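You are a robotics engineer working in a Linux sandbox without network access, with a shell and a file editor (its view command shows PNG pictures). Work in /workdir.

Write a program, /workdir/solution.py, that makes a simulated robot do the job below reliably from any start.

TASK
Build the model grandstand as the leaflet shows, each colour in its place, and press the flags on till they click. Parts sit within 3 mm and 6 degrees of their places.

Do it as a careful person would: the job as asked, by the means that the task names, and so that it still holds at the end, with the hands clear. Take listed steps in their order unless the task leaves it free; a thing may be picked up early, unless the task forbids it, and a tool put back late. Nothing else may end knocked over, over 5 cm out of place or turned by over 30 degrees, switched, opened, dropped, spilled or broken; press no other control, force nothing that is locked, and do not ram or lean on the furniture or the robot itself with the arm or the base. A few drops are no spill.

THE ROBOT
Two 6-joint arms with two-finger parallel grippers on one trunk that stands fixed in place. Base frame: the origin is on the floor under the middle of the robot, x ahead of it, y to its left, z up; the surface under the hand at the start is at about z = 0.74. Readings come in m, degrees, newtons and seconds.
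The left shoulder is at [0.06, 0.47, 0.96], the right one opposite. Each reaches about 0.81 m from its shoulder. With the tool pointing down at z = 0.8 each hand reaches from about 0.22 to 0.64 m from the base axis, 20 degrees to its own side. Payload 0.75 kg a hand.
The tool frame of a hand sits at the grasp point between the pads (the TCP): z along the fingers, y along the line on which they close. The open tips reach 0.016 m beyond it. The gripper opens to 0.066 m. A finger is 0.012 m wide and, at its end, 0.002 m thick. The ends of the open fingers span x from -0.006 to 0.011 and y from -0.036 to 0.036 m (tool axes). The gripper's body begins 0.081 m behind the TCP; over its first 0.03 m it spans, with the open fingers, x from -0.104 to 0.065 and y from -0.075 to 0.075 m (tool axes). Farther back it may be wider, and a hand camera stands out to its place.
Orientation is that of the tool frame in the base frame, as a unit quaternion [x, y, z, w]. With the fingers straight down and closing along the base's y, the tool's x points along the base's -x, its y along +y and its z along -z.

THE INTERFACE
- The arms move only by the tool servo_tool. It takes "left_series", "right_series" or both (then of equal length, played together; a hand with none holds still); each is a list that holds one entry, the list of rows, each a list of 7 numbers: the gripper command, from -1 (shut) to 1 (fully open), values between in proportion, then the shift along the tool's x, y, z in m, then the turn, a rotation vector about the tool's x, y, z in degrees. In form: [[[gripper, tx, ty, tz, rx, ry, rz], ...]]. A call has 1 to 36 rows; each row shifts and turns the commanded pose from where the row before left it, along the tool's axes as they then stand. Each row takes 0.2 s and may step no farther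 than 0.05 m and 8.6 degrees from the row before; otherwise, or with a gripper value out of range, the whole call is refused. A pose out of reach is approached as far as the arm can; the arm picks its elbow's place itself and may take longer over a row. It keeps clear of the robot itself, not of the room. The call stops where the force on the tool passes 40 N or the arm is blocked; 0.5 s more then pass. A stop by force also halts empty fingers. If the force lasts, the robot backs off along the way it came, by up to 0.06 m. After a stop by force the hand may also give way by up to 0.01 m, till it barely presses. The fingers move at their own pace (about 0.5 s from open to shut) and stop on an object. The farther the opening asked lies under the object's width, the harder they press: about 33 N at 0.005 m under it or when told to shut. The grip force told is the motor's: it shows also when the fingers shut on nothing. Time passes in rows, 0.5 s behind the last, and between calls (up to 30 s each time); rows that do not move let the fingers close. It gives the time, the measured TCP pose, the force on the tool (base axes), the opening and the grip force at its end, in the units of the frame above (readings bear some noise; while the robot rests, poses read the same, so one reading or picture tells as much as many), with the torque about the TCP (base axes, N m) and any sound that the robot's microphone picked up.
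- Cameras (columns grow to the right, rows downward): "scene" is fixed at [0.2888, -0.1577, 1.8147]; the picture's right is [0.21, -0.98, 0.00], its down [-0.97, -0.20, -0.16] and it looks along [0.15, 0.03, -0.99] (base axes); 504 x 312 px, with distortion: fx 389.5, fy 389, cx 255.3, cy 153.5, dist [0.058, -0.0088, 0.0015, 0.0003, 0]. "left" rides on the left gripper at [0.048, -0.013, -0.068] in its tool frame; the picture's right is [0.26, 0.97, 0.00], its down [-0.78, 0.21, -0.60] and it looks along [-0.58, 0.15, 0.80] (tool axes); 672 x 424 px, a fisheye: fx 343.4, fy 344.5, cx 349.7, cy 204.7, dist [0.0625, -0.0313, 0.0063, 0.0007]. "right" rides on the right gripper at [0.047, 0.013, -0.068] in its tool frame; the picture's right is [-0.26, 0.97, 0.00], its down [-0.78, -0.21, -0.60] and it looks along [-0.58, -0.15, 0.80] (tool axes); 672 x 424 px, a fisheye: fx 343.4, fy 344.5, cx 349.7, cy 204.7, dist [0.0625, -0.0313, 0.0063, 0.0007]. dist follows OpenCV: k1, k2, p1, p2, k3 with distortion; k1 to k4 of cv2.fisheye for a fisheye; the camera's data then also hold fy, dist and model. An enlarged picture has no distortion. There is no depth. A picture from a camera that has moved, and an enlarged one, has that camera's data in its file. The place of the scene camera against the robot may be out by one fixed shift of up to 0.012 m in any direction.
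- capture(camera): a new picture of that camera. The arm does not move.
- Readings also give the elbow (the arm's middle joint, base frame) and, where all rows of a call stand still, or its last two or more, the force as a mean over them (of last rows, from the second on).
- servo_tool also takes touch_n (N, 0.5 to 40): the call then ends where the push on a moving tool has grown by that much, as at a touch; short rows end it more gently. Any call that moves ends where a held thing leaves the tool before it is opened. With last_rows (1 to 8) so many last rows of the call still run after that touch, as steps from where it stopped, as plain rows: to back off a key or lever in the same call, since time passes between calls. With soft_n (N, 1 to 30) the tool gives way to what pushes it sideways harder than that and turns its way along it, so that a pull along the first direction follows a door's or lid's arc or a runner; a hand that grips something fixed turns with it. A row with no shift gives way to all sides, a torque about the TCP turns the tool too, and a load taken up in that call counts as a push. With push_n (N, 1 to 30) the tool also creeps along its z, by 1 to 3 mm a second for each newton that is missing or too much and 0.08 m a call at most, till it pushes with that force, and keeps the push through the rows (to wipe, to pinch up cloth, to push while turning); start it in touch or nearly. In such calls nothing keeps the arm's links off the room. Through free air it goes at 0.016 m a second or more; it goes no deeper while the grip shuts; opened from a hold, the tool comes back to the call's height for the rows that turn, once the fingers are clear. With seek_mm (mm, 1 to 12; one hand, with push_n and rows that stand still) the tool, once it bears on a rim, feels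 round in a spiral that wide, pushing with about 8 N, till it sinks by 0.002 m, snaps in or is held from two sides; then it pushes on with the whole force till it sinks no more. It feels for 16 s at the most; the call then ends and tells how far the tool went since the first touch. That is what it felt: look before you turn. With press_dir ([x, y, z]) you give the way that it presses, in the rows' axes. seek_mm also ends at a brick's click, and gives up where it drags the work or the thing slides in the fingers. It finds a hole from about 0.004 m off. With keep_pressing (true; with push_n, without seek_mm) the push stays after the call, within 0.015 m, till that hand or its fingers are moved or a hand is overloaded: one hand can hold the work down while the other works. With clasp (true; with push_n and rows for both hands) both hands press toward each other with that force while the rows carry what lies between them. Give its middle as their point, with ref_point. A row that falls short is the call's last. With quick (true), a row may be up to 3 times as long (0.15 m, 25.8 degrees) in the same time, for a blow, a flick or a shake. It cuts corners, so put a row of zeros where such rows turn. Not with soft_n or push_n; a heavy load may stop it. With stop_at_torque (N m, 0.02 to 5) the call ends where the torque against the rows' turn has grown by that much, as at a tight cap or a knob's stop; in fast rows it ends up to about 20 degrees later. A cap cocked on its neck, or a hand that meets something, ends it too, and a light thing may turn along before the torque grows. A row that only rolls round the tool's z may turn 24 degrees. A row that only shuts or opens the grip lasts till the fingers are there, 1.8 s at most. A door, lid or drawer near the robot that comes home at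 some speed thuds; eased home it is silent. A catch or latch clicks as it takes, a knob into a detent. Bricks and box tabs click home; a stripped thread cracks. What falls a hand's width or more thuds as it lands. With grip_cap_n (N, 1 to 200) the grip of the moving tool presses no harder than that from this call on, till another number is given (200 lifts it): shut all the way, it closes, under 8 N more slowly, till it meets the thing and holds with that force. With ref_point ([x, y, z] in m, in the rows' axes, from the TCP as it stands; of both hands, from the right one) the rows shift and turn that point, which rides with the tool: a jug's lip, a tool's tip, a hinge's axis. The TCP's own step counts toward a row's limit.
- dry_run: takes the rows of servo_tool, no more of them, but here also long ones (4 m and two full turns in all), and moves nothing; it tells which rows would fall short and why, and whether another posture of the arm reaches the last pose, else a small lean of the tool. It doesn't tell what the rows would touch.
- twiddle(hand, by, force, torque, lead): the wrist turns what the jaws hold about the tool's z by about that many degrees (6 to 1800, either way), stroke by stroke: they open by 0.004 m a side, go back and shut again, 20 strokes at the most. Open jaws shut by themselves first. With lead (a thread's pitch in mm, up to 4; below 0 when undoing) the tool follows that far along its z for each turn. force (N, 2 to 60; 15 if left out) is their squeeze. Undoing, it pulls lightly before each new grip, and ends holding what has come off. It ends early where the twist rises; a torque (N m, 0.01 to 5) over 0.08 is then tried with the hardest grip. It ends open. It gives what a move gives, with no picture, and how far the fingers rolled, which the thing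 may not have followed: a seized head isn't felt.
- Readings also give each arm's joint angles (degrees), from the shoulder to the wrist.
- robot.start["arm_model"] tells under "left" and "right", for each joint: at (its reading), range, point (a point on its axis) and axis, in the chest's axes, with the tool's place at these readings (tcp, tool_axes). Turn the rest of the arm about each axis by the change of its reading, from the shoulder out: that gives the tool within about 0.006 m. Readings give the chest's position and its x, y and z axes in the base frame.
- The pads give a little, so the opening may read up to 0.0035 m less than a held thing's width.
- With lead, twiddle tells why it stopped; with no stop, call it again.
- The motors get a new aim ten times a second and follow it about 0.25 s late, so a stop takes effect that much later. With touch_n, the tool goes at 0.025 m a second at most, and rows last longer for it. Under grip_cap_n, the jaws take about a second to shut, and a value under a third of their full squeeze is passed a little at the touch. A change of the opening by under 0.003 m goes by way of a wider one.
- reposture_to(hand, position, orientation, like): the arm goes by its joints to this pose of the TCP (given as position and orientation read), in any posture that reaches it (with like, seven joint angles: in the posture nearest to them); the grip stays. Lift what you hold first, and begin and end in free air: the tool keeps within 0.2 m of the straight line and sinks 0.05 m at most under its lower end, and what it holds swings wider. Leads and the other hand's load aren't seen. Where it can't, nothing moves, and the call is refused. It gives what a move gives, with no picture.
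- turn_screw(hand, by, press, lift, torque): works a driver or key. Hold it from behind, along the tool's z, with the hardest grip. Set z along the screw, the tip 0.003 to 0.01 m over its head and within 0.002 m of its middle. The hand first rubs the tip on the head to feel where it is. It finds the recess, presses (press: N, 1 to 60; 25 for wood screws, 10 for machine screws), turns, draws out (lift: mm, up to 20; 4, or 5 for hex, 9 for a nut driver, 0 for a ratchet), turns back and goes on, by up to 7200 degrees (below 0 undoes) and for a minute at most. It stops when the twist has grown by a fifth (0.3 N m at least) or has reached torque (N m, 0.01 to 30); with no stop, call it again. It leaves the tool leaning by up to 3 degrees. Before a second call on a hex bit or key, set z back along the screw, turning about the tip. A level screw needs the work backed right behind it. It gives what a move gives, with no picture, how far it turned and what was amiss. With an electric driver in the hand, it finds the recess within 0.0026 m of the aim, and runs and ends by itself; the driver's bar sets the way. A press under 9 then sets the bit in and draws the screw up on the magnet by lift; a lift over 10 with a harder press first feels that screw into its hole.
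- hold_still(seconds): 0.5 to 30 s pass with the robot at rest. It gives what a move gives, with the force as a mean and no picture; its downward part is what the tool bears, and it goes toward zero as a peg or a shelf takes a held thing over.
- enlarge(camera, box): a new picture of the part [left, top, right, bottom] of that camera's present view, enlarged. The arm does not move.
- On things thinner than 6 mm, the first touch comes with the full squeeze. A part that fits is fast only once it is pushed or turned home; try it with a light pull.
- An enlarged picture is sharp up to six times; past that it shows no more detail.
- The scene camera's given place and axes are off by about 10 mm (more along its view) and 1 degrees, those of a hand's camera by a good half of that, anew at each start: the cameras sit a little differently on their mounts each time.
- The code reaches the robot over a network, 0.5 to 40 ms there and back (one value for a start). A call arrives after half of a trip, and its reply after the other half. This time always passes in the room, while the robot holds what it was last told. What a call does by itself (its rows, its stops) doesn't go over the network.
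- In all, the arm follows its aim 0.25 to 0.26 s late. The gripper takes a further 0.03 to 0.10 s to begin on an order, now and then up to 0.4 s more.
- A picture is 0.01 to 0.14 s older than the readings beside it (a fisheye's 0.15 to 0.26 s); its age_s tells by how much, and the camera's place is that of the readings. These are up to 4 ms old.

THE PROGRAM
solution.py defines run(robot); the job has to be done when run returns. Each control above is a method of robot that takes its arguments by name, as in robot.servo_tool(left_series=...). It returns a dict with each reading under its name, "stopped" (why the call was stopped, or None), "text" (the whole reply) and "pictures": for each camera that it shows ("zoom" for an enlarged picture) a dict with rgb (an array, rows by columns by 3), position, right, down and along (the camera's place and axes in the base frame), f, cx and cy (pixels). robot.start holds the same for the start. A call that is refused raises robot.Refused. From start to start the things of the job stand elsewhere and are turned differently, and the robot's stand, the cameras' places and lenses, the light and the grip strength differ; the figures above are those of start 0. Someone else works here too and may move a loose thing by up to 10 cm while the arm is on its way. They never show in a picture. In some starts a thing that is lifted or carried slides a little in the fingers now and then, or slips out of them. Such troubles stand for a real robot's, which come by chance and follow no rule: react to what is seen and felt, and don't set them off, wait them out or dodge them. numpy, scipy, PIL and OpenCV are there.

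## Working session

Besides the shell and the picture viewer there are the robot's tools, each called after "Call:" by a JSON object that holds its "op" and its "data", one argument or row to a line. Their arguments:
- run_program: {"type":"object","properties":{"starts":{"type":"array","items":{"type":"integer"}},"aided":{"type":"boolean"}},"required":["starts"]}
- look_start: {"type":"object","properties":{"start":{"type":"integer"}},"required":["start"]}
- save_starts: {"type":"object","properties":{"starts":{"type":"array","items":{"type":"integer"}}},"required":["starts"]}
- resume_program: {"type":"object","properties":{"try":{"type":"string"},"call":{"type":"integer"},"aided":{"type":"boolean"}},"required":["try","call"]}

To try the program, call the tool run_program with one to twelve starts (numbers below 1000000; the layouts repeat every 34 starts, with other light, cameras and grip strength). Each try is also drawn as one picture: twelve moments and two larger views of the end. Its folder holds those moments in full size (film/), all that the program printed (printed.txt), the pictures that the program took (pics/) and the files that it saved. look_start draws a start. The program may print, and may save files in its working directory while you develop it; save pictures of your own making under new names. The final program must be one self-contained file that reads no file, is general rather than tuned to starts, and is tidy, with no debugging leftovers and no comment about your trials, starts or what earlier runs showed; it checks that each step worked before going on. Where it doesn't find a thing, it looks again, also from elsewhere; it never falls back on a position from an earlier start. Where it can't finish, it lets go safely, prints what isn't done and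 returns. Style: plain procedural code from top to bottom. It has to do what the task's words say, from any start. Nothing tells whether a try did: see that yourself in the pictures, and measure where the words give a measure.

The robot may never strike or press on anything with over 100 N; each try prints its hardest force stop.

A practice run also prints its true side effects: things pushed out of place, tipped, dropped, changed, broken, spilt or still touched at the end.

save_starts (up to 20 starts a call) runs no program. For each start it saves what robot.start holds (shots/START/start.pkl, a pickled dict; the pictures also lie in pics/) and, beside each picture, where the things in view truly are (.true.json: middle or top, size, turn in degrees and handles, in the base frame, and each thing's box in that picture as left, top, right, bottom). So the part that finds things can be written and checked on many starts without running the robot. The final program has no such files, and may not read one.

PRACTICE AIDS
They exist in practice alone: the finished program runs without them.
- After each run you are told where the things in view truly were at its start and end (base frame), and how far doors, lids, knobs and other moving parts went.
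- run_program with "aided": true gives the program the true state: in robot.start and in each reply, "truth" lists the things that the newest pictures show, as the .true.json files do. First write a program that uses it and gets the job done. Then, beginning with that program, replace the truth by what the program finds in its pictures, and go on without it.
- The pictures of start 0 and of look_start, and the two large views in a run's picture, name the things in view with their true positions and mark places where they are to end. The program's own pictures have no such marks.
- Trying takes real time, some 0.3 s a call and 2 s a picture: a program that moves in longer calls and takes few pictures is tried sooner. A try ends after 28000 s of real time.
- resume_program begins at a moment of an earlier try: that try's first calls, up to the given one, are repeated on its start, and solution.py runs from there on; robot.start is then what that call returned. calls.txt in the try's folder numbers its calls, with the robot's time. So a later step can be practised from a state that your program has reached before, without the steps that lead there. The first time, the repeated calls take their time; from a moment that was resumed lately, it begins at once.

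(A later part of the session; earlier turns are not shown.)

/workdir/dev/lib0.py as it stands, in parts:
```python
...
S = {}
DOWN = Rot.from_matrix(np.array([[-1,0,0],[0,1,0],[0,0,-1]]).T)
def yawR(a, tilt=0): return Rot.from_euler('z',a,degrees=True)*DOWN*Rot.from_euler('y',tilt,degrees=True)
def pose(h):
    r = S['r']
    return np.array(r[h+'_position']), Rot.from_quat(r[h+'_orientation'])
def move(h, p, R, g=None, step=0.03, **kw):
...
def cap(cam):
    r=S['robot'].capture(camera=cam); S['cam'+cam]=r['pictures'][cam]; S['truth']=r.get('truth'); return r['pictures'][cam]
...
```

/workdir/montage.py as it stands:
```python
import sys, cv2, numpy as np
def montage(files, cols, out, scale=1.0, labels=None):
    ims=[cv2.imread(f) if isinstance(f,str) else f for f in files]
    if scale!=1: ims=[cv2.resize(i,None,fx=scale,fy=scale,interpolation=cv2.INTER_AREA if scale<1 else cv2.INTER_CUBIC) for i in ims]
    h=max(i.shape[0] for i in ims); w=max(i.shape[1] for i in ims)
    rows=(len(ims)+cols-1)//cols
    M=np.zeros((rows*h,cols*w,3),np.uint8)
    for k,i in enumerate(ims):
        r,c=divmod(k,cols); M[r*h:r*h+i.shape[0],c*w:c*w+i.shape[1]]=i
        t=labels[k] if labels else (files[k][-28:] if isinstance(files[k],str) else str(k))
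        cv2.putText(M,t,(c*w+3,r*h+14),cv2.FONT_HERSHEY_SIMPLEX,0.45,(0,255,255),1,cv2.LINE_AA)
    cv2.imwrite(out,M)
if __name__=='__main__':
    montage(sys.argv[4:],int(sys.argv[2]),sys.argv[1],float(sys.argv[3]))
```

```bash
cd /workdir; python3 - <<'E'
import cv2,glob
from montage import montage
fs=[f'runs/007_start{s}/pics/005_zoom.png' for s in (0,4,11,15)]
ims=[cv2.rotate(cv2.imread(f),cv2.ROTATE_180) for f in fs]
montage(ims,2,'/tmp/m.png',1.0,fs)
E
```

```text
(no output)
```

View /tmp/m.png

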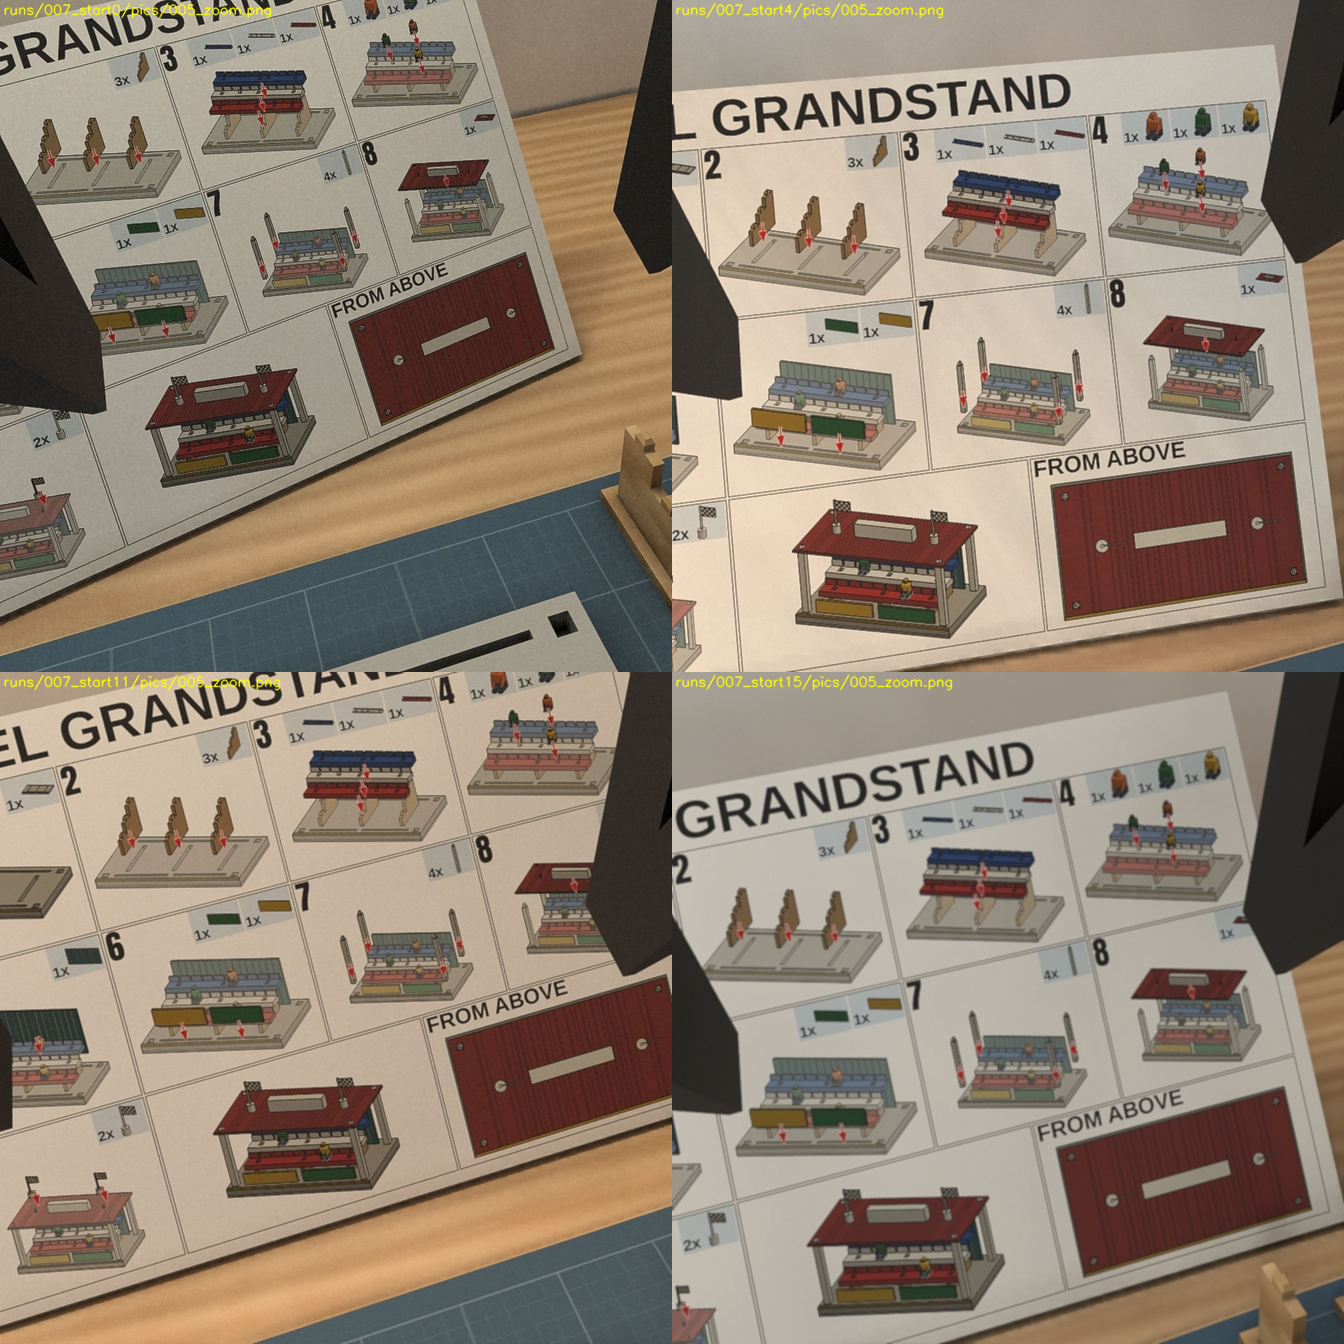

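```bash
cd /workdir; python3 - <<'E'
import cv2,glob
from montage import montage
fs=[f'runs/007_start{s}/pics/{n}.png' for s in (0,4,11,15) for n in ('007_right','009_right','015_left')]
ims=[cv2.rotate(cv2.imread(f),cv2.ROTATE_180) for f in fs]
montage(ims,3,'/tmp/m.png',0.8,fs)
E
cat runs/007_start0/pics/010_zoom.json
```

```text
{"position": [0.3835, -0.4401, 1.1627], "right": [0.2366, 0.9671, -0.0933], "down": [0.9553, -0.214, 0.2038], "along": [0.1771, -0.1373, -0.9746], "f": 156.7, "cx": 335.8, "cy": 335.8, "age_s": 0.19}
```

View /tmp/m.png

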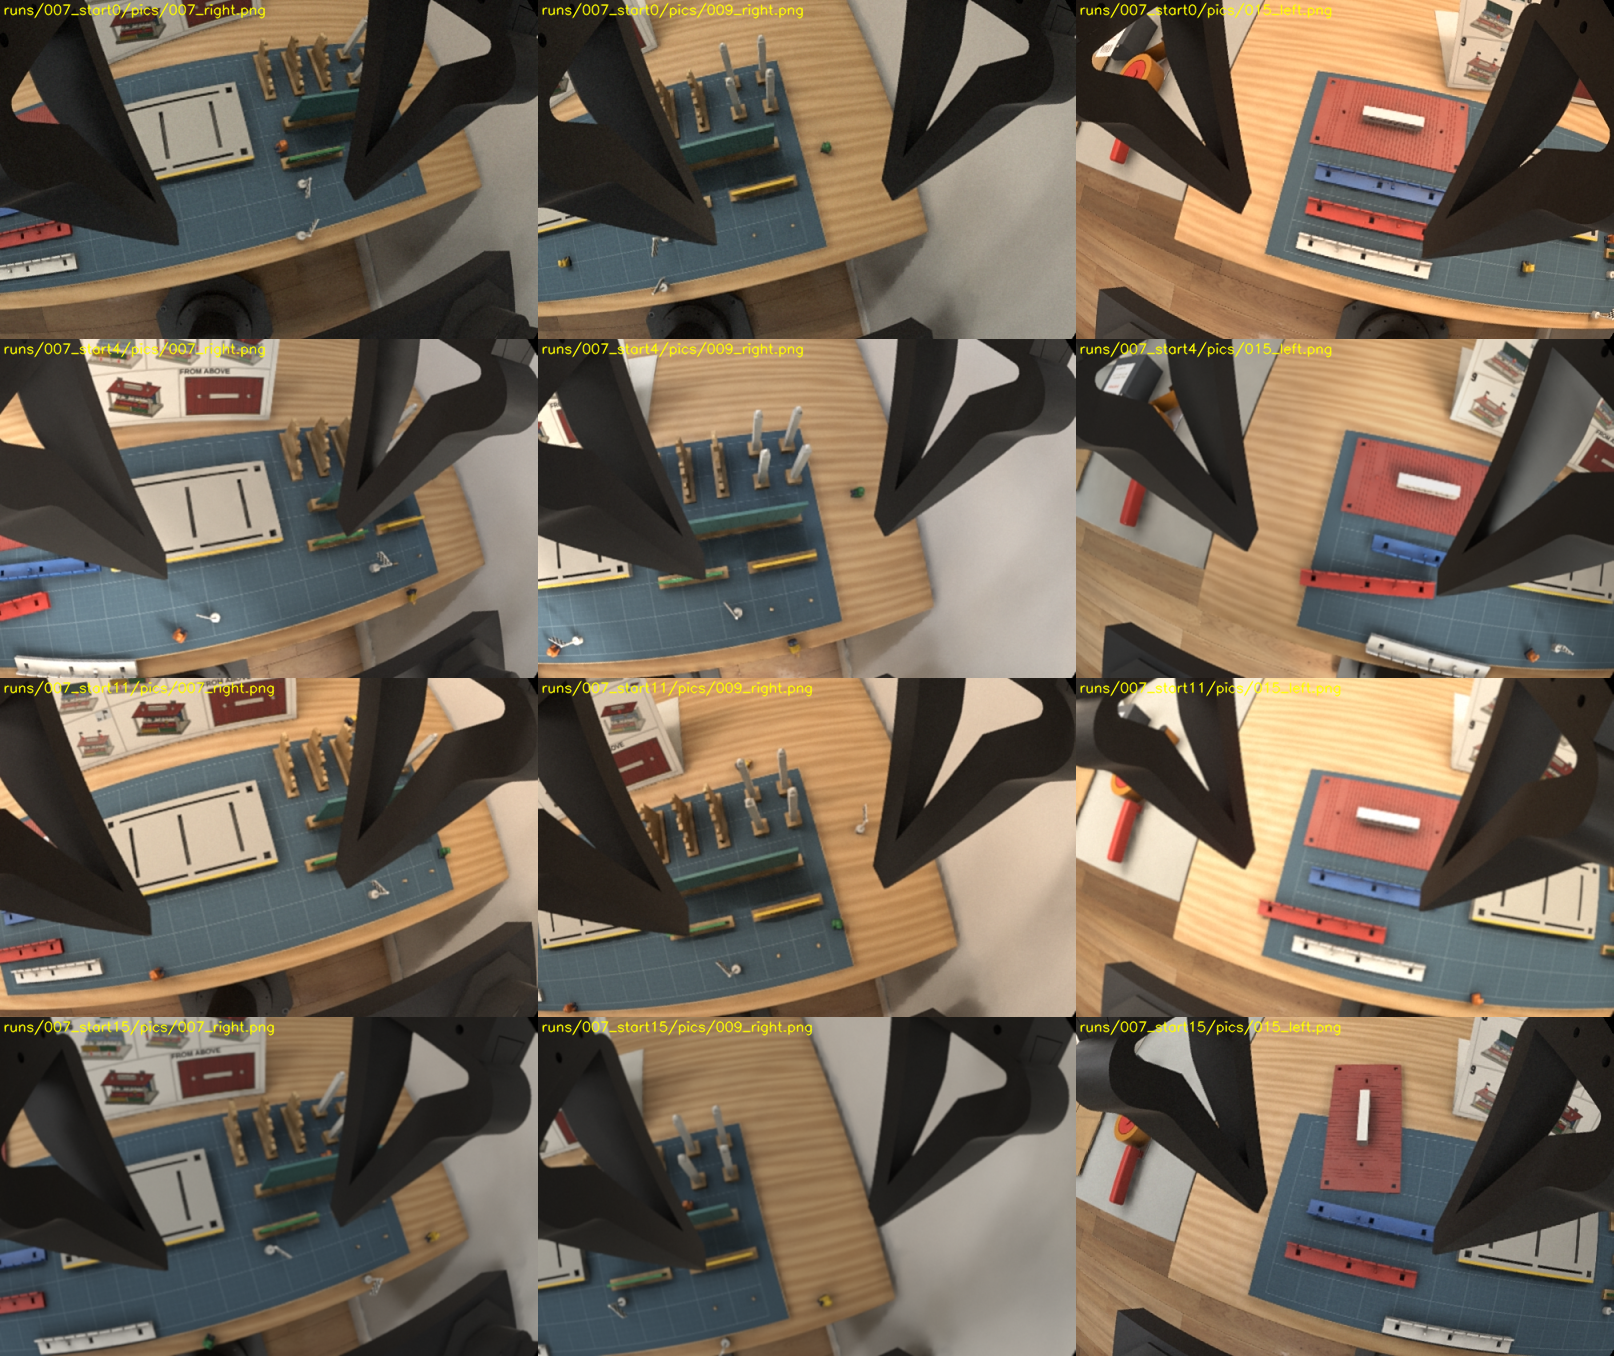

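```bash
cd /workdir; cat > dev/e2.py <<'E'
def run(robot):
    S['robot']=robot; S['r']=robot.start
    import builtins
    log=open('log.txt','w')
    global print
    def print(*a): builtins.print(*a,file=log,flush=True)
    move('left',[0.25,0.45,1.08],DOWN)
    h='right'
    P=np.array([0.43,-0.07,0.86])
    move(h,[0.40,-0.1,1.0],DOWN)
    for i in range(6): move(h,P,DOWN)
    def step(rows,**kw):
        p0,R0=pose(h); q0=np.array(S['r'][h+'_joint angles'])
        r=robot.servo_tool(right_series=[[[1.0,*map(float,x)] for x in rows]],**kw); S['r']=r
        p1,R1=pose(h)
        print('  d',np.round(R0.inv().apply(p1-p0)*1000,1),np.round((R0.inv()*R1).as_rotvec(degrees=True),1),'q',np.round(np.array(r[h+'_joint angles'])-q0,1),'F',r[h+'_ft_force'],r[h+'_ft_torque'],r['t'])
    for ax in range(3):
        for sg in (1,-1):
            print('axis',ax,sg)
            for i in range(7):
                v=np.zeros(6); v[ax]=0.0015*sg; step([v])
    for ax in (3,5):
        for sg in (1,-1):
            print('axis',ax,sg)
            for i in range(5):
                v=np.zeros(6); v[ax]=0.5*sg; step([v])
    print('still')
    for i in range(3): step([np.zeros(6)]*5)
E
cat dev/lib0.py dev/e2.py > solution.py
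```

```text
(no output)
```

Call:
{"op": "run_program", "data": {
  "starts": [1]
}}

```text
start 1: the program ran to its end; ended at 60 s after 73 calls; force stops 0; side effects: none; picture: runs/008_start1/film.png
truly, at the start (base frame, m): stepped frame middle [0.495, -0.255, 0.78], turned -90.0 degrees; stepped frame middle [0.495, -0.307, 0.78], turned -90.0 degrees; stepped frame middle [0.495, -0.359, 0.78], turned -90.0 degrees; seat row middle [0.316, 0.205, 0.755], turned -90.0 degrees; spectator figure middle [0.451, -0.591, 0.754], turned 69.0 degrees; seat row middle [0.262, 0.205, 0.755], turned -90.0 degrees; spectator figure middle [0.282, -0.032, 0.76], turned 131.0 degrees; seat row middle [0.37, 0.205, 0.755], turned -90.0 degrees; spectator figure middle [0.288, 0.001, 0.76], turned 94.0 degrees; wall panel middle [0.4, -0.365, 0.796], turned -90.0 degrees; advert board middle [0.338, -0.43, 0.762], turned -90.0 degrees; advert board middle [0.338, -0.295, 0.762], turned -90.0 degrees; roof post middle [0.465, -0.42, 0.806], turned -90.0 degrees; roof post middle [0.465, -0.472, 0.806], turned -90.0 degrees; roof post middle [0.52, -0.42, 0.806], turned -90.0 degrees; roof post middle [0.52, -0.472, 0.806], turned -90.0 degrees
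truly, at the end (base frame, m): stepped frame middle [0.495, -0.255, 0.78], turned -90.0 degrees; stepped frame middle [0.495, -0.307, 0.78], turned -90.0 degrees; stepped frame middle [0.495, -0.359, 0.78], turned -90.0 degrees; seat row middle [0.316, 0.205, 0.755], turned -90.0 degrees; spectator figure middle [0.451, -0.591, 0.754], turned 69.0 degrees; seat row middle [0.262, 0.205, 0.755], turned -90.0 degrees; spectator figure middle [0.282, -0.032, 0.76], turned 131.0 degrees; seat row middle [0.37, 0.205, 0.755], turned -90.0 degrees; spectator figure middle [0.288, 0.001, 0.76], turned 94.0 degrees; wall panel middle [0.4, -0.365, 0.796], turned -90.0 degrees; advert board middle [0.338, -0.43, 0.762], turned -90.0 degrees; advert board middle [0.338, -0.295, 0.762], turned -90.0 degrees; roof post middle [0.465, -0.42, 0.806], turned -90.0 degrees; roof post middle [0.465, -0.472, 0.806], turned -90.0 degrees; roof post middle [0.52, -0.42, 0.806], turned -90.0 degrees; roof post middle [0.52, -0.472, 0.806], turned -90.0 degrees
```

```bash
cd /workdir; ls runs/008*; cat runs/008*/log.txt
```

```text
calls.txt
film
film.png
log.txt
pics
printed.txt
solution.py
left err [-0.1  1.  -1.8] [-0.92 -0.23  0.11] None [5.3, -0.7, 3.9]
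right err [-0.8 -1.9 -2.1] [-0.69  0.34  0.11] None [-9.6, -11.1, -4.4]
right err [-1.3  0.9  1.9] [-0.46  0.    0.23] None [-10.0, -10.6, 0.5]
right err [3.1 2.7 1.2] [ 0.34 -0.57 -0.23] None [0.1, 0.2, 3.7]
right err [-0.1  0.9 -3.7] [0.34 0.23 0.  ] None [4.7, 5.9, 2.2]
right err [-1.  -1.1 -4.7] [-0.23  0.46  0.  ] None [-0.5, 0.3, -1.6]
right err [-1.5 -1.8 -4.6] [-0.34  0.69  0.  ] None [3.7, 3.7, -2.1]
right err [-0.2 -2.1 -3.5] [-0.46  0.34  0.11] None [-2.7, -1.7, -4.8]
axis 0 1
  d [-0.6  0.3 -0.9] [-0.  -0.1  0.1] q [ 0.   0.   0.  -0.1  0.   0.1  0.1] F [5.9, 6.5, -3.7] [0.15, 0.03, -0.03] 12.0
  d [ 0.9 -0.  -0.2] [-0.   0.   0.1] q [ 0.1 -0.1  0.   0.2  0.  -0.1  0.1] F [13.9, 14.5, -1.8] [-0.16, 0.25, -0.01] 12.7
  d [ 0.5 -0.1 -0.2] [0. 0. 0.] q [ 0.  -0.2  0.   0.2  0.  -0.1  0.1] F [13.4, 14.2, -1.9] [-0.17, 0.25, -0.01] 13.4
  d [ 2.1  0.1 -0.3] [-0.1  0.  -0. ] q [ 0.2 -0.4  0.   0.7  0.  -0.4  0.2] F [13.7, 15.1, -1.9] [-0.19, 0.27, -0.01] 14.1
  d [1.4 0.6 0.2] [ 0.1 -0.   0. ] q [ 0.2 -0.1  0.   0.2  0.   0.   0.2] F [13.3, 14.1, -2.9] [-0.14, 0.26, -0.02] 14.8
  d [ 1.  -0.6 -0.1] [0. 0. 0.] q [ 0.  -0.3  0.   0.5  0.  -0.2  0. ] F [14.1, 14.0, -2.1] [-0.11, 0.24, -0.01] 15.5
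  d [ 1.5  0.5 -0.2] [0. 0. 0.] q [ 0.1 -0.1  0.   0.3  0.  -0.2  0.2] F [14.0, 15.5, -1.3] [-0.15, 0.21, 0.01] 16.2
axis 0 -1
  d [ 0.1  0.1 -0.1] [0. 0. 0.] q [0.1 0.  0.  0.  0.  0.  0. ] F [12.0, 13.4, -1.5] [-0.13, 0.23, 0.02] 16.9
  d [ 0.  -0.  -0.2] [0. 0. 0.] q [ 0.   0.   0.   0.  -0.1  0.   0. ] F [3.2, 3.7, -2.8] [0.16, 0.07, -0.04] 17.6
  d [-0.6  0.6 -1. ] [-0.1 -0.1  0. ] q [ 0.  -0.1  0.  -0.2  0.   0.1 -0.1] F [-4.4, -4.1, -3.7] [0.25, -0.11, 0.0] 18.3
  d [-1.6  0.9 -2.9] [-0.2 -0.2 -0.1] q [-0.1  0.   0.  -0.6  0.   0.3 -0.1] F [-6.0, -5.9, -3.0] [0.23, -0.18, -0.03] 19.0
  d [-2.  -0.5 -1.9] [-0.1 -0.1  0.1] q [-0.2  0.1  0.  -0.4  0.   0.2 -0.1] F [-4.7, -4.0, -1.6] [0.03, 0.1, -0.02] 19.8
  d [-0.8  0.4 -1. ] [-0.1 -0.1 -0.1] q [ 0.   0.   0.  -0.1  0.   0.  -0.1] F [-7.2, -7.6, -3.1] [0.2, -0.08, -0.03] 20.5
  d [-1.7  0.6 -2.2] [-0.2 -0.2  0. ] q [-0.1  0.   0.  -0.5  0.   0.1 -0.1] F [-9.2, -9.5, -1.5] [0.3, -0.13, -0.05] 21.2
axis 1 1
  d [-1.7  1.4 -2.5] [-0.1 -0.2 -0. ] q [-0.1  0.1  0.  -0.7  0.   0.3 -0.1] F [-11.2, -12.5, -1.6] [0.29, -0.14, -0.07] 21.9
  d [-0.6  0.6 -0.3] [-0.1  0.   0. ] q [ 0.   0.2  0.  -0.5  0.   0.2  0. ] F [-11.5, -12.2, -1.4] [0.28, -0.15, -0.04] 22.6
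  d [-0.4  0.4 -0.3] [0. 0. 0.] q [ 0.   0.1  0.  -0.2  0.   0.2  0.1] F [-11.7, -12.6, -1.5] [0.33, -0.17, 0.01] 23.3
  d [-1.1  1.  -0.1] [ 0.  -0.   0.1] q [ 0.   0.4  0.  -0.7  0.   0.3  0. ] F [-10.9, -12.7, -1.2] [0.27, -0.13, -0.01] 24.0
  d [0.1 2.  0. ] [0. 0. 0.] q [ 0.2  0.3  0.  -0.6  0.   0.2  0.2] F [-11.5, -12.6, -2.1] [0.26, -0.14, 0.01] 24.7
  d [-0.7  1.5 -0.2] [0. 0. 0.] q [ 0.   0.4  0.  -0.8  0.   0.5  0.1] F [-11.9, -13.3, -1.9] [0.26, -0.1, 0.01] 25.4
  d [1.  1.  0.1] [0. 0. 0.] q [ 0.2  0.1  0.  -0.1  0.   0.1  0.1] F [-12.8, -12.6, -1.3] [0.26, -0.08, -0.02] 26.1
axis 1 -1
  d [0. 0. 0.] [0. 0. 0.] q [0. 0. 0. 0. 0. 0. 0.] F [-7.1, -7.2, 0.7] [0.01, 0.05, -0.03] 26.8
  d [ 0.  -0.   0.1] [0. 0. 0.] q [0. 0. 0. 0. 0. 0. 0.] F [-0.1, 0.9, 2.0] [-0.14, 0.24, -0.03] 27.5
  d [ 1.  -1.2  3.3] [ 0.1  0.1 -0. ] q [ 0.   0.   0.   0.6  0.  -0.5  0. ] F [7.2, 8.2, 2.6] [-0.16, 0.25, -0.01] 28.2
  d [ 0.9 -1.6  2.7] [ 0.3  0.3 -0.1] q [-0.1 -0.1  0.   0.6  0.  -0.2 -0.2] F [8.7, 10.7, 0.8] [-0.17, 0.26, -0.08] 28.9
  d [ 0.3 -1.3  2.1] [ 0.1 -0.  -0. ] q [ 0.   0.   0.   0.4  0.  -0.2  0. ] F [10.9, 12.3, 0.5] [-0.16, 0.25, -0.02] 29.6
  d [-0.6 -1.5  0.7] [ 0.1  0.1 -0. ] q [-0.2  0.   0.   0.2  0.  -0.1 -0.1] F [10.2, 12.3, -0.3] [-0.17, 0.22, -0.05] 30.4
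  d [ 0.9 -1.7  3.1] [ 0.2  0.2 -0. ] q [ 0.   0.   0.   0.7  0.  -0.3 -0.2] F [13.3, 14.3, -1.7] [-0.18, 0.25, -0.04] 31.1
axis 2 1
  d [-0.3 -1.   0.6] [0.1 0.  0. ] q [-0.1  0.   0.   0.1  0.   0.   0. ] F [9.7, 10.6, -1.6] [-0.16, 0.25, -0.04] 31.8
  d [-0.6  0.6 -0. ] [-0.2 -0.1  0. ] q [ 0.  -0.1  0.   0.1  0.  -0.3  0. ] F [12.0, 12.1, -0.3] [-0.17, 0.22, -0.02] 32.5
  d [-0.2  0.1  0.3] [-0.1 -0.1  0. ] q [ 0.   0.   0.   0.   0.  -0.2  0. ] F [11.5, 12.7, -0.3] [-0.15, 0.23, -0.03] 33.2
  d [ 0.4 -0.4  1.9] [0. 0. 0.] q [ 0.   0.   0.   0.5  0.  -0.3  0. ] F [11.1, 12.6, -0.6] [-0.18, 0.24, -0.04] 33.9
  d [ 0.2 -0.3  0.5] [ 0.1 -0.  -0. ] q [ 0.   0.   0.   0.1  0.  -0.1  0. ] F [5.0, 6.0, -0.8] [-0.12, 0.18, 0.0] 34.6
  d [-0.5  0.6 -0.1] [-0.2 -0.1  0. ] q [ 0.   0.   0.   0.   0.  -0.3  0. ] F [5.6, 7.3, 0.1] [-0.17, 0.22, -0.01] 35.3
  d [-0.5  0.4  0.5] [-0.2 -0.1  0. ] q [ 0.   0.   0.   0.1  0.  -0.3  0. ] F [8.8, 9.7, 0.6] [-0.18, 0.21, -0.02] 36.0
axis 2 -1
  d [ 0.2 -0.3  0.4] [ 0.1  0.  -0. ] q [ 0.  -0.1  0.   0.1  0.   0.   0. ] F [8.2, 9.8, -0.7] [-0.05, 0.08, -0.03] 36.7
  d [ 0.1 -0.1 -0.1] [0. 0. 0.] q [0. 0. 0. 0. 0. 0. 0.] F [3.3, 2.5, -2.2] [0.22, -0.16, 0.01] 37.4
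  d [ 0.4 -0.3 -0. ] [ 0.1  0.1 -0. ] q [0.  0.  0.  0.  0.  0.2 0. ] F [1.7, 3.3, -2.5] [0.26, -0.17, -0.04] 38.1
  d [ 0.4 -0.6 -0.3] [ 0.1  0.1 -0. ] q [0.  0.  0.  0.  0.  0.2 0. ] F [3.6, 3.6, -2.9] [0.28, -0.13, -0.01] 38.8
  d [ 0.4 -0.5 -0.2] [ 0.1  0.1 -0. ] q [-0.1  0.   0.   0.   0.   0.2  0. ] F [1.2, 1.2, -4.8] [0.23, -0.17, -0.01] 39.5
  d [ 0.4 -0.5 -0.1] [ 0.1  0.2 -0. ] q [0.  0.  0.  0.  0.  0.2 0. ] F [-1.0, -1.5, -4.4] [0.23, -0.17, 0.01] 40.2
  d [ 0.  -0.  -0.3] [0.1 0.  0. ] q [0.  0.  0.  0.  0.  0.1 0. ] F [2.5, 2.9, -5.3] [0.23, -0.22, 0.01] 40.9
axis 3 1
  d [-0.7 -1.6 -2.1] [ 0.6 -0.2 -0.1] q [ 0.   0.   0.  -0.4 -0.5  0.6  0. ] F [-2.6, -3.5, -4.8] [0.28, -0.1, -0.02] 41.6
  d [-1.6  0.3 -3.7] [ 0.1 -0.3  0.2] q [ 0.1  0.   0.  -0.7 -0.4  0.7  0.3] F [-4.9, -6.8, -2.5] [0.26, -0.15, 0.03] 42.5
  d [-0.3  0.2 -3.9] [0.2 0.  0.1] q [ 0.   0.   0.  -0.8 -0.1  0.8  0.1] F [-7.8, -8.8, -1.6] [0.26, -0.13, 0.01] 43.3
  d [-0.1 -0.1 -0.2] [ 0.2 -0.3  0. ] q [ 0.2  0.   0.   0.  -0.5  0.   0.3] F [-3.3, -1.8, -1.1] [0.06, 0.04, 0.01] 44.0
  d [-0.1  0.3 -3. ] [0.3 0.  0.1] q [ 0.1  0.   0.  -0.7 -0.2  0.8  0.2] F [-10.3, -12.5, -0.9] [0.26, -0.08, -0.03] 44.7
axis 3 -1
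  d [-0.   0.1 -0.1] [-0.  -0.1  0. ] q [0. 0. 0. 0. 0. 0. 0.] F [-10.5, -10.7, -0.5] [0.28, -0.14, 0.05] 45.4
  d [-0.6  1.9  0.8] [-0.7 -0.2 -0.4] q [ 0.   0.   0.   0.2  0.3 -0.7 -0.4] F [7.1, 7.6, 1.9] [-0.28, 0.13, 0.02] 46.1
  d [0.7 0.1 0.7] [0.  0.2 0.1] q [ 0.   0.   0.   0.2  0.1 -0.2  0. ] F [7.2, 8.2, 1.0] [-0.3, 0.14, 0.03] 46.8
  d [1.3 0.6 4.1] [-0.5  0.2 -0.1] q [ 0.  -0.1  0.   0.8  0.4 -0.9 -0.1] F [9.7, 11.2, -1.3] [-0.27, 0.13, -0.07] 47.5
  d [ 0.5 -1.6  5.2] [-0.3  0.2  0. ] q [-0.3  0.   0.   1.1  0.5 -1.  -0.4] F [12.4, 13.8, -1.6] [-0.3, 0.14, 0.0] 48.3
axis 5 1
  d [-0.2  0.2  0.1] [0.  0.  0.3] q [ 0.   0.   0.   0.1  0.  -0.2  0.3] F [13.4, 14.1, -0.5] [-0.17, 0.23, 0.04] 49.0
  d [ 1.4 -0.8 -0.3] [0.1 0.5 0.3] q [0.  0.  0.  0.  0.2 0.5 0.3] F [1.3, 1.7, -2.6] [-0.01, -0.06, 0.03] 49.7
  d [-0.2  0.1 -0.1] [-0.  -0.1  0.7] q [ 0.  -0.1  0.   0.   0.  -0.1  0.7] F [7.9, 7.4, -2.7] [-0.07, 0.15, -0.01] 50.4
  d [-0.  -0.  -0.2] [0.  0.  0.3] q [0.  0.  0.  0.  0.  0.  0.4] F [8.0, 8.9, -2.1] [-0.12, 0.09, 0.01] 51.1
  d [-0.1  0.  -0.2] [-0.1  0.   0.6] q [0.  0.  0.  0.  0.  0.  0.5] F [7.0, 7.9, -3.1] [-0.11, 0.15, -0.01] 51.8
axis 5 -1
  d [-0.1 -0.1 -0.2] [0.  0.  0.1] q [0.  0.  0.  0.  0.  0.  0.1] F [6.9, 7.8, -2.0] [-0.11, 0.14, 0.01] 52.5
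  d [-0.1  0.1 -0.1] [-0.  -0.  -0.7] q [ 0.   0.   0.   0.   0.   0.  -0.7] F [7.2, 7.9, -2.5] [-0.12, 0.13, -0.02] 53.2
  d [-0.2  0.2 -0.2] [-0.  -0.1 -0.6] q [ 0.  -0.1  0.   0.   0.  -0.1 -0.5] F [8.9, 9.7, -2.0] [-0.19, 0.22, -0.03] 54.0
  d [-0.2  0.2 -0.1] [-0.  -0.  -0.3] q [ 0.   0.   0.   0.   0.  -0.1 -0.4] F [7.2, 8.8, -2.6] [-0.21, 0.21, -0.02] 54.7
  d [ 0.5 -0.5  0. ] [-0.  -0.  -0.3] q [ 0.   0.   0.   0.   0.   0.2 -0.4] F [1.3, 0.8, -2.9] [0.26, -0.14, -0.02] 55.4
still
  d [-0.3  0.2 -0.9] [ 0.   0.1 -0. ] q [ 0.   0.   0.  -0.1  0.   0.1  0. ] F [-2.8, -2.6, -2.4] [0.28, -0.12, -0.04] 56.9
  d [-0.2  0.1 -0.5] [-0.  -0.1  0. ] q [0. 0. 0. 0. 0. 0. 0.] F [-1.8, -2.1, -4.0] [0.25, -0.11, -0.05] 58.4
  d [ 0.2 -0.1 -0.4] [0. 0. 0.] q [ 0.  -0.1  0.  -0.1  0.   0.1  0. ] F [-1.7, -2.0, -3.7] [0.22, -0.14, -0.04] 59.9
```

```bash
cd /workdir; cat > dev/kin0.py <<'E'
J6=[0,1,3,4,5,6]
def T_of(p,R):
    T=np.eye(4); T[:3,:3]=R.as_matrix() if hasattr(R,'as_matrix') else R; T[:3,3]=p; return T
def fk(m,q,chest=np.array([0,0,0.96])):
    at=np.array(m['at'])[J6]; P=np.array(m['point'])[J6]+chest; A=np.array(m['axis'])[J6]
    A=A/np.linalg.norm(A,axis=1)[:,None]
    T=np.eye(4); pts=[];axs=[]
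    for j in range(6):
        pts.append(T[:3,:3]@P[j]+T[:3,3]); axs.append(T[:3,:3]@A[j])
        R=Rot.from_rotvec(A[j]*np.radians(q[j]-at[j])).as_matrix()
        T=T@T_of(P[j]-R@P[j],R)
    T=T@T_of(np.array(m['tcp'])+chest,Rot.from_matrix(np.array(m['tool_axes']).T))
    pts=np.array(pts);axs=np.array(axs)
    J=np.vstack([np.cross(axs,T[:3,3]-pts).T,axs.T])
    return T,J,pts,axs
def ik(m,T,q):
    q=np.array(q,float)
    for i in range(20):
        Tq,J,_,_=fk(m,q)
        e=np.r_[T[:3,3]-Tq[:3,3],Rot.from_matrix(T[:3,:3]@Tq[:3,:3].T).as_rotvec()]
        if np.abs(e).max()<1e-6: break
        q+=np.degrees(np.clip(np.linalg.solve(J.T@J+1e-7*np.eye(6),J.T@e),-0.3,0.3))
    return q
def rowof(A,B,g):
    D=np.linalg.inv(A)@B
    return [float(g),*map(float,D[:3,3]),*map(float,Rot.from_matrix(D[:3,:3]).as_rotvec(degrees=True))]
E
cat > dev/e3.py <<'E'
def run(robot):
    S['robot']=robot; S['r']=robot.start
    L=[]
    h='right'; m=robot.start['arm_model'][h]
    move('left',[0.25,0.45,1.08],DOWN)
    print(robot.dry_run(right_series=[[[1,0.01,0,0,0,0,0]]])['text'])
    C={'T':T_of(*pose(h))}
    def send(Ts,g=1.0,still=2,pic=False,tag=''):
        rows=[]
        for T in Ts: rows.append(rowof(C['T'],T,g)); C['T']=T
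        rows+=[[g,0,0,0,0,0,0]]*still
        r=robot.servo_tool(right_series=[rows]); S['r']=r
        d={k:v for k,v in r.items() if k.startswith('right') or k in('t','stopped')}
        d['cmd']=C['T'].copy(); d['tag']=tag
        if pic: d['pic']=cap(h)
        L.append(d)
    def goto(p,R,**k):
        T0=C['T']; T1=T_of(p,R); w=Rot.from_matrix(T0[:3,:3].T@T1[:3,:3]).as_rotvec()
        n=int(max(1,np.ceil(np.linalg.norm(T1[:3,3]-T0[:3,3])/0.03),np.ceil(np.degrees(np.linalg.norm(w))/7)))
        send([T_of(T0[:3,3]+(T1[:3,3]-T0[:3,3])*(i+1)/n,T0[:3,:3]@Rot.from_rotvec(w*(i+1)/n).as_matrix()) for i in range(n)],**k)
    goto([0.35,-0.1,1.0],DOWN)
    goto([0.41,-0.07,0.90],yawR(0,0),pic=True,tag='g')
    q0=ik(m,C['T'],np.array(S['r']['right_joint angles'])[J6])
    rng=np.random.default_rng(0)
    dq=np.zeros(6); sg=np.array([1,-1,1,-1,1,1.])
    for i in range(70):
        dq+=sg*0.25
        for j in range(6):
            if abs(dq[j])>=[1.5,2.2,2.5,2,1.8,1.2][j]: sg[j]=-np.sign(dq[j])
        send([fk(m,q0+dq)[0]],pic=(i%2==0),tag='s')
    for p,yaw,tilt in [([0.45,-0.12,0.88],0,0),([0.45,0.0,0.88],0,0),([0.38,0.0,0.92],0,0),([0.38,-0.14,0.92],0,0),([0.43,-0.07,0.98],0,20),([0.43,-0.07,0.9],45,0),([0.43,-0.07,0.9],90,0),([0.45,-0.07,0.9],135,0),([0.43,-0.07,0.9],0,0),([0.43,-0.07,0.9],-45,0),([0.43,-0.07,0.9],-90,0),([0.42,-0.07,0.85],0,0),([0.35,-0.07,0.85],0,-25),([0.30,-0.07,0.88],0,0)]:
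        goto(p,yawR(yaw,tilt),pic=True,tag='g')
    for g in (0.5,0,-0.5,-1):
        send([C['T']],g=g,still=4,pic=True,tag='f')
    pickle.dump((robot.start['arm_model'],L),open('data.pkl','wb'))
E
cat dev/lib0.py dev/kin0.py dev/e3.py > solution.py
```

```text
(no output)
```

Call:
{"op": "run_program", "data": {
  "starts": [1,5,12]
}}

```text
start 1: the program ran to its end; ended at 126 s after 146 calls; force stops 0; side effects: none; picture: runs/009_start1/film.png
truly, at the start (base frame, m): stepped frame middle [0.495, -0.255, 0.78], turned -90.0 degrees; stepped frame middle [0.495, -0.307, 0.78], turned -90.0 degrees; stepped frame middle [0.495, -0.359, 0.78], turned -90.0 degrees; seat row middle [0.316, 0.205, 0.755], turned -90.0 degrees; spectator figure middle [0.451, -0.591, 0.754], turned 69.0 degrees; seat row middle [0.262, 0.205, 0.755], turned -90.0 degrees; spectator figure middle [0.282, -0.032, 0.76], turned 131.0 degrees; seat row middle [0.37, 0.205, 0.755], turned -90.0 degrees; spectator figure middle [0.288, 0.001, 0.76], turned 94.0 degrees; wall panel middle [0.4, -0.365, 0.796], turned -90.0 degrees; advert board middle [0.338, -0.43, 0.762], turned -90.0 degrees; advert board middle [0.338, -0.295, 0.762], turned -90.0 degrees; roof post middle [0.465, -0.42, 0.806], turned -90.0 degrees; roof post middle [0.465, -0.472, 0.806], turned -90.0 degrees; roof post middle [0.52, -0.42, 0.806], turned -90.0 degrees; roof post middle [0.52, -0.472, 0.806], turned -90.0 degrees
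truly, at the end (base frame, m): stepped frame middle [0.495, -0.255, 0.78], turned -90.0 degrees; stepped frame middle [0.495, -0.307, 0.78], turned -90.0 degrees; stepped frame middle [0.495, -0.359, 0.78], turned -90.0 degrees; seat row middle [0.316, 0.205, 0.755], turned -90.0 degrees; spectator figure middle [0.451, -0.591, 0.754], turned 69.0 degrees; seat row middle [0.262, 0.205, 0.755], turned -90.0 degrees; spectator figure middle [0.282, -0.032, 0.76], turned 131.0 degrees; seat row middle [0.37, 0.205, 0.755], turned -90.0 degrees; spectator figure middle [0.288, 0.001, 0.76], turned 94.0 degrees; wall panel middle [0.4, -0.365, 0.796], turned -90.0 degrees; advert board middle [0.338, -0.43, 0.762], turned -90.0 degrees; advert board middle [0.338, -0.295, 0.762], turned -90.0 degrees; roof post middle [0.465, -0.42, 0.806], turned -90.0 degrees; roof post middle [0.465, -0.472, 0.806], turned -90.0 degrees; roof post middle [0.52, -0.42, 0.806], turned -90.0 degrees; roof post middle [0.52, -0.472, 0.806], turned -90.0 degrees
left err [-0.1  1.  -1.8] [-0.92 -0.23  0.11] None [5.3, -0.7, 3.9]
every row is in reach

start 5: the program ran to its end; ended at 126 s after 146 calls; force stops 0; side effects: none; picture: runs/009_start5/film.png
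truly, at the start (base frame, m): stepped frame middle [0.545, -0.255, 0.78], turned -90.0 degrees; stepped frame middle [0.545, -0.307, 0.78], turned -90.0 degrees; stepped frame middle [0.545, -0.359, 0.78], turned -90.0 degrees; seat row middle [0.367, 0.11, 0.755], turned 93.0 degrees; spectator figure middle [0.414, -0.313, 0.76], turned 53.0 degrees; seat row middle [0.312, 0.205, 0.755], turned -90.0 degrees; spectator figure middle [0.285, -0.009, 0.76], turned 140.0 degrees; seat row middle [0.42, 0.205, 0.755], turned -90.0 degrees; spectator figure middle [0.284, -0.092, 0.76], turned 26.0 degrees; wall panel middle [0.45, -0.365, 0.796], turned -90.0 degrees; advert board middle [0.388, -0.43, 0.762], turned -90.0 degrees; advert board middle [0.388, -0.295, 0.762], turned -90.0 degrees; roof post middle [0.515, -0.42, 0.806], turned -90.0 degrees; roof post middle [0.515, -0.472, 0.806], turned -90.0 degrees; roof post middle [0.57, -0.42, 0.806], turned -90.0 degrees; roof post middle [0.57, -0.472, 0.806], turned -90.0 degrees
truly, at the end (base frame, m): stepped frame middle [0.545, -0.255, 0.78], turned -90.0 degrees; stepped frame middle [0.545, -0.307, 0.78], turned -90.0 degrees; stepped frame middle [0.545, -0.359, 0.78], turned -90.0 degrees; seat row middle [0.367, 0.11, 0.755], turned 93.0 degrees; spectator figure middle [0.414, -0.313, 0.76], turned 53.0 degrees; seat row middle [0.312, 0.205, 0.755], turned -90.0 degrees; spectator figure middle [0.285, -0.009, 0.76], turned 140.0 degrees; seat row middle [0.42, 0.205, 0.755], turned -90.0 degrees; spectator figure middle [0.284, -0.092, 0.76], turned 26.0 degrees; wall panel middle [0.45, -0.365, 0.796], turned -90.0 degrees; advert board middle [0.388, -0.43, 0.762], turned -90.0 degrees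; advert board middle [0.388, -0.295, 0.762], turned -90.0 degrees; roof post middle [0.515, -0.42, 0.806], turned -90.0 degrees; roof post middle [0.515, -0.472, 0.806], turned -90.0 degrees; roof post middle [0.57, -0.42, 0.806], turned -90.0 degrees; roof post middle [0.57, -0.472, 0.806], turned -90.0 degrees
left err [ 1.8  0.5 -2.7] [-0.92 -0.46  0.11] None [5.7, -1.6, 3.8]
every row is in reach

start 12: the program ran to its end; ended at 125 s after 146 calls; force stops 0; side effects: none; picture: runs/009_start12/film.png
truly, at the start (base frame, m): stepped frame middle [0.545, -0.255, 0.78], turned -90.0 degrees; stepped frame middle [0.545, -0.307, 0.78], turned -90.0 degrees; stepped frame middle [0.545, -0.359, 0.78], turned -90.0 degrees; seat row middle [0.364, 0.278, 0.755], turned 95.0 degrees; spectator figure middle [0.419, -0.545, 0.754], turned 92.0 degrees; seat row middle [0.312, 0.205, 0.755], turned -90.0 degrees; spectator figure middle [0.349, -0.029, 0.76], turned -7.0 degrees; seat row middle [0.422, 0.239, 0.755], turned -86.0 degrees; spectator figure middle [0.276, -0.171, 0.76], turned -50.0 degrees; wall panel middle [0.45, -0.365, 0.796], turned -90.0 degrees; advert board middle [0.388, -0.43, 0.762], turned -90.0 degrees; advert board middle [0.388, -0.295, 0.762], turned -90.0 degrees; roof post middle [0.515, -0.42, 0.806], turned -90.0 degrees; roof post middle [0.515, -0.472, 0.806], turned -90.0 degrees; roof post middle [0.57, -0.42, 0.806], turned -90.0 degrees; roof post middle [0.57, -0.472, 0.806], turned -90.0 degrees
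truly, at the end (base frame, m): stepped frame middle [0.545, -0.255, 0.78], turned -90.0 degrees; stepped frame middle [0.545, -0.307, 0.78], turned -90.0 degrees; stepped frame middle [0.545, -0.359, 0.78], turned -90.0 degrees; seat row middle [0.364, 0.278, 0.755], turned 95.0 degrees; spectator figure middle [0.419, -0.545, 0.754], turned 92.0 degrees; seat row middle [0.312, 0.205, 0.755], turned -90.0 degrees; spectator figure middle [0.349, -0.029, 0.76], turned -7.0 degrees; seat row middle [0.422, 0.239, 0.755], turned -86.0 degrees; spectator figure middle [0.276, -0.171, 0.76], turned -50.0 degrees; wall panel middle [0.45, -0.365, 0.796], turned -90.0 degrees; advert board middle [0.388, -0.43, 0.762], turned -90.0 degrees; advert board middle [0.388, -0.295, 0.762], turned -90.0 degrees; roof post middle [0.515, -0.42, 0.806], turned -90.0 degrees; roof post middle [0.515, -0.472, 0.806], turned -90.0 degrees; roof post middle [0.57, -0.42, 0.806], turned -90.0 degrees; roof post middle [0.57, -0.472, 0.806], turned -90.0 degrees
left err [-1.6  1.3 -4.4] [-0.69  0.34  0.34] None [3.0, -0.1, -0.9]
every row is in reach
```

```bash
cd /workdir; python3 -c "import matplotlib; print(matplotlib.__version__)"; python3 -c "import numba" ; which gcc cc g++; cat > dev/plot.py <<'E'
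import numpy as np, cv2
def plots(panels, cols, out='/tmp/m.png', w=400, h=260):
    rows=(len(panels)+cols-1)//cols
    M=np.full((rows*h,cols*w,3),255,np.uint8)
    C=[(255,0,0),(0,0,255),(0,150,0),(200,0,200),(0,140,200),(0,0,0)]
    for k,(title,series) in enumerate(panels):
        r,c=divmod(k,cols); I=M[r*h:(r+1)*h,c*w:(c+1)*w]
        xs=np.concatenate([np.asarray(s[0],float) for s in series]); ys=np.concatenate([np.asarray(s[1],float) for s in series])
        x0,x1,y0,y1=xs.min(),xs.max()+1e-9,ys.min(),ys.max()+1e-9
        f=lambda x,y:(int(45+(x-x0)/(x1-x0)*(w-55)),int(h-20-(y-y0)/(y1-y0)*(h-45)))
        cv2.rectangle(I,f(x0,y0),f(x1,y1),(180,180,180))
        if y0<0<y1: cv2.line(I,f(x0,0),f(x1,0),(200,200,200))
        for i,s in enumerate(series):
            P=[f(x,y) for x,y in zip(s[0],s[1])]
            if len(s)<3:
                for a,b in zip(P,P[1:]): cv2.line(I,a,b,C[i%6],1,cv2.LINE_AA)
            for a in P: cv2.circle(I,a,2,C[i%6],-1)
        T=lambda t,p:cv2.putText(I,t,p,cv2.FONT_HERSHEY_SIMPLEX,0.4,(0,0,0),1,cv2.LINE_AA)
        T(title,(50,14));T('%.3g'%y1,(2,28));T('%.3g'%y0,(2,h-20));T('%.3g'%x0,(45,h-6));T('%.3g'%x1,(w-45,h-6))
    cv2.imwrite(out,M)
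E
cat > /tmp/a.py <<'E'
exec(open('dev/lib0.py').read()); exec(open('dev/kin0.py').read()); exec(open('dev/plot.py').read())
P1=[[] for j in range(6)];P2=[[] for j in range(6)]
for s in (1,5,12):
    am,L=pickle.load(open(f'runs/009_start{s}/data.pkl','rb')); m=am['right']
    Q=[];QC=[];TAU=[];FE=[]
    for d in L:
        q=np.array(d['right_joint angles'])[J6]
        T,J,_,_=fk(m,q)
        Tr=T_of(d['right_position'],Rot.from_quat(d['right_orientation']))
        FE.append(np.r_[(T[:3,3]-Tr[:3,3])*1000,Rot.from_matrix(T[:3,:3]@Tr[:3,:3].T).as_rotvec(degrees=True)])
        if d['tag']!='s': continue
        Q.append(q); QC.append(ik(m,d['cmd'],q)); TAU.append(-J.T@np.r_[d['right_ft_force'],d['right_ft_torque']])
    Q,QC,TAU=map(np.array,(Q,QC,TAU)); E=QC-Q
    print('fk err',np.round(np.abs(FE).max(0),2))
    for j in range(6):
        P1[j].append((np.arange(len(E)),E[:,j])); P2[j].append((E[:,j],TAU[:,j],0))
        k=np.polyfit(np.radians(E[:,j]),TAU[:,j],1); print(s,j,'kp %.1f off %.2f deg  resid %.3f deg'%(k[0],np.degrees(-k[1]/k[0]),np.degrees(np.std(np.polyval(k,np.radians(E[:,j]))-TAU[:,j])/k[0])), 'tau range',TAU[:,j].min().round(2),TAU[:,j].max().round(2))
plots([('e%d'%j,P1[j]) for j in range(6)]+[('tau%d'%j,P2[j]) for j in range(6)],3)
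E
python3 /tmp/a.py
```

```text
fk err [0.66 0.79 0.66 0.15 0.15 0.19]
1 0 kp 30.9 off 0.09 deg  resid 0.492 deg tau range -0.73 0.58
1 1 kp -37.7 off -1.62 deg  resid -1.454 deg tau range -2.7 1.18
1 2 kp 429.1 off 0.29 deg  resid 0.274 deg tau range -4.58 4.88
1 3 kp 15.0 off 0.37 deg  resid 0.467 deg tau range -0.29 0.34
1 4 kp 211.4 off -0.38 deg  resid 0.637 deg tau range -3.13 4.16
1 5 kp 1.6 off -0.12 deg  resid 0.859 deg tau range -0.05 0.07
fk err [0.54 0.65 0.94 0.16 0.18 0.16]
5 0 kp 32.0 off 0.10 deg  resid 0.509 deg tau range -0.66 0.65
5 1 kp -10.5 off -3.03 deg  resid -5.266 deg tau range -2.88 1.38
5 2 kp 141.7 off 0.50 deg  resid 1.130 deg tau range -4.34 4.49
5 3 kp 18.4 off 0.67 deg  resid 0.374 deg tau range -0.24 0.28
5 4 kp 355.8 off -0.22 deg  resid 0.304 deg tau range -3.08 3.7
5 5 kp 1.2 off -0.25 deg  resid 1.280 deg tau range -0.06 0.06
fk err [0.8  0.59 0.63 0.14 0.17 0.13]
12 0 kp 35.2 off 0.11 deg  resid 0.481 deg tau range -0.74 0.69
12 1 kp -4.4 off -6.54 deg  resid -11.939 deg tau range -2.38 1.39
12 2 kp 322.4 off 0.44 deg  resid 0.391 deg tau range -4.09 4.43
12 3 kp 13.3 off 0.48 deg  resid 0.513 deg tau range -0.29 0.28
12 4 kp 224.9 off -0.37 deg  resid 0.489 deg tau range -2.76 3.52
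12 5 kp 2.6 off -0.04 deg  resid 0.613 deg tau range -0.08 0.07Traceback (most recent call last):
  File "<string>", line 1, in <module>
    import matplotlib; print(matplotlib.__version__)
    ^^^^^^^^^^^^^^^^^
ModuleNotFoundError: No module named 'matplotlib'
Traceback (most recent call last):
  File "<string>", line 1, in <module>
    import numba
ModuleNotFoundError: No module named 'numba'
which: no gcc in (/usr/local/sbin:/usr/local/bin:/usr/sbin:/usr/bin:/sbin:/bin)
which: no cc in (/usr/local/sbin:/usr/local/bin:/usr/sbin:/usr/bin:/sbin:/bin)
which: no g++ in (/usr/local/sbin:/usr/local/bin:/usr/sbin:/usr/bin:/sbin:/bin)
```

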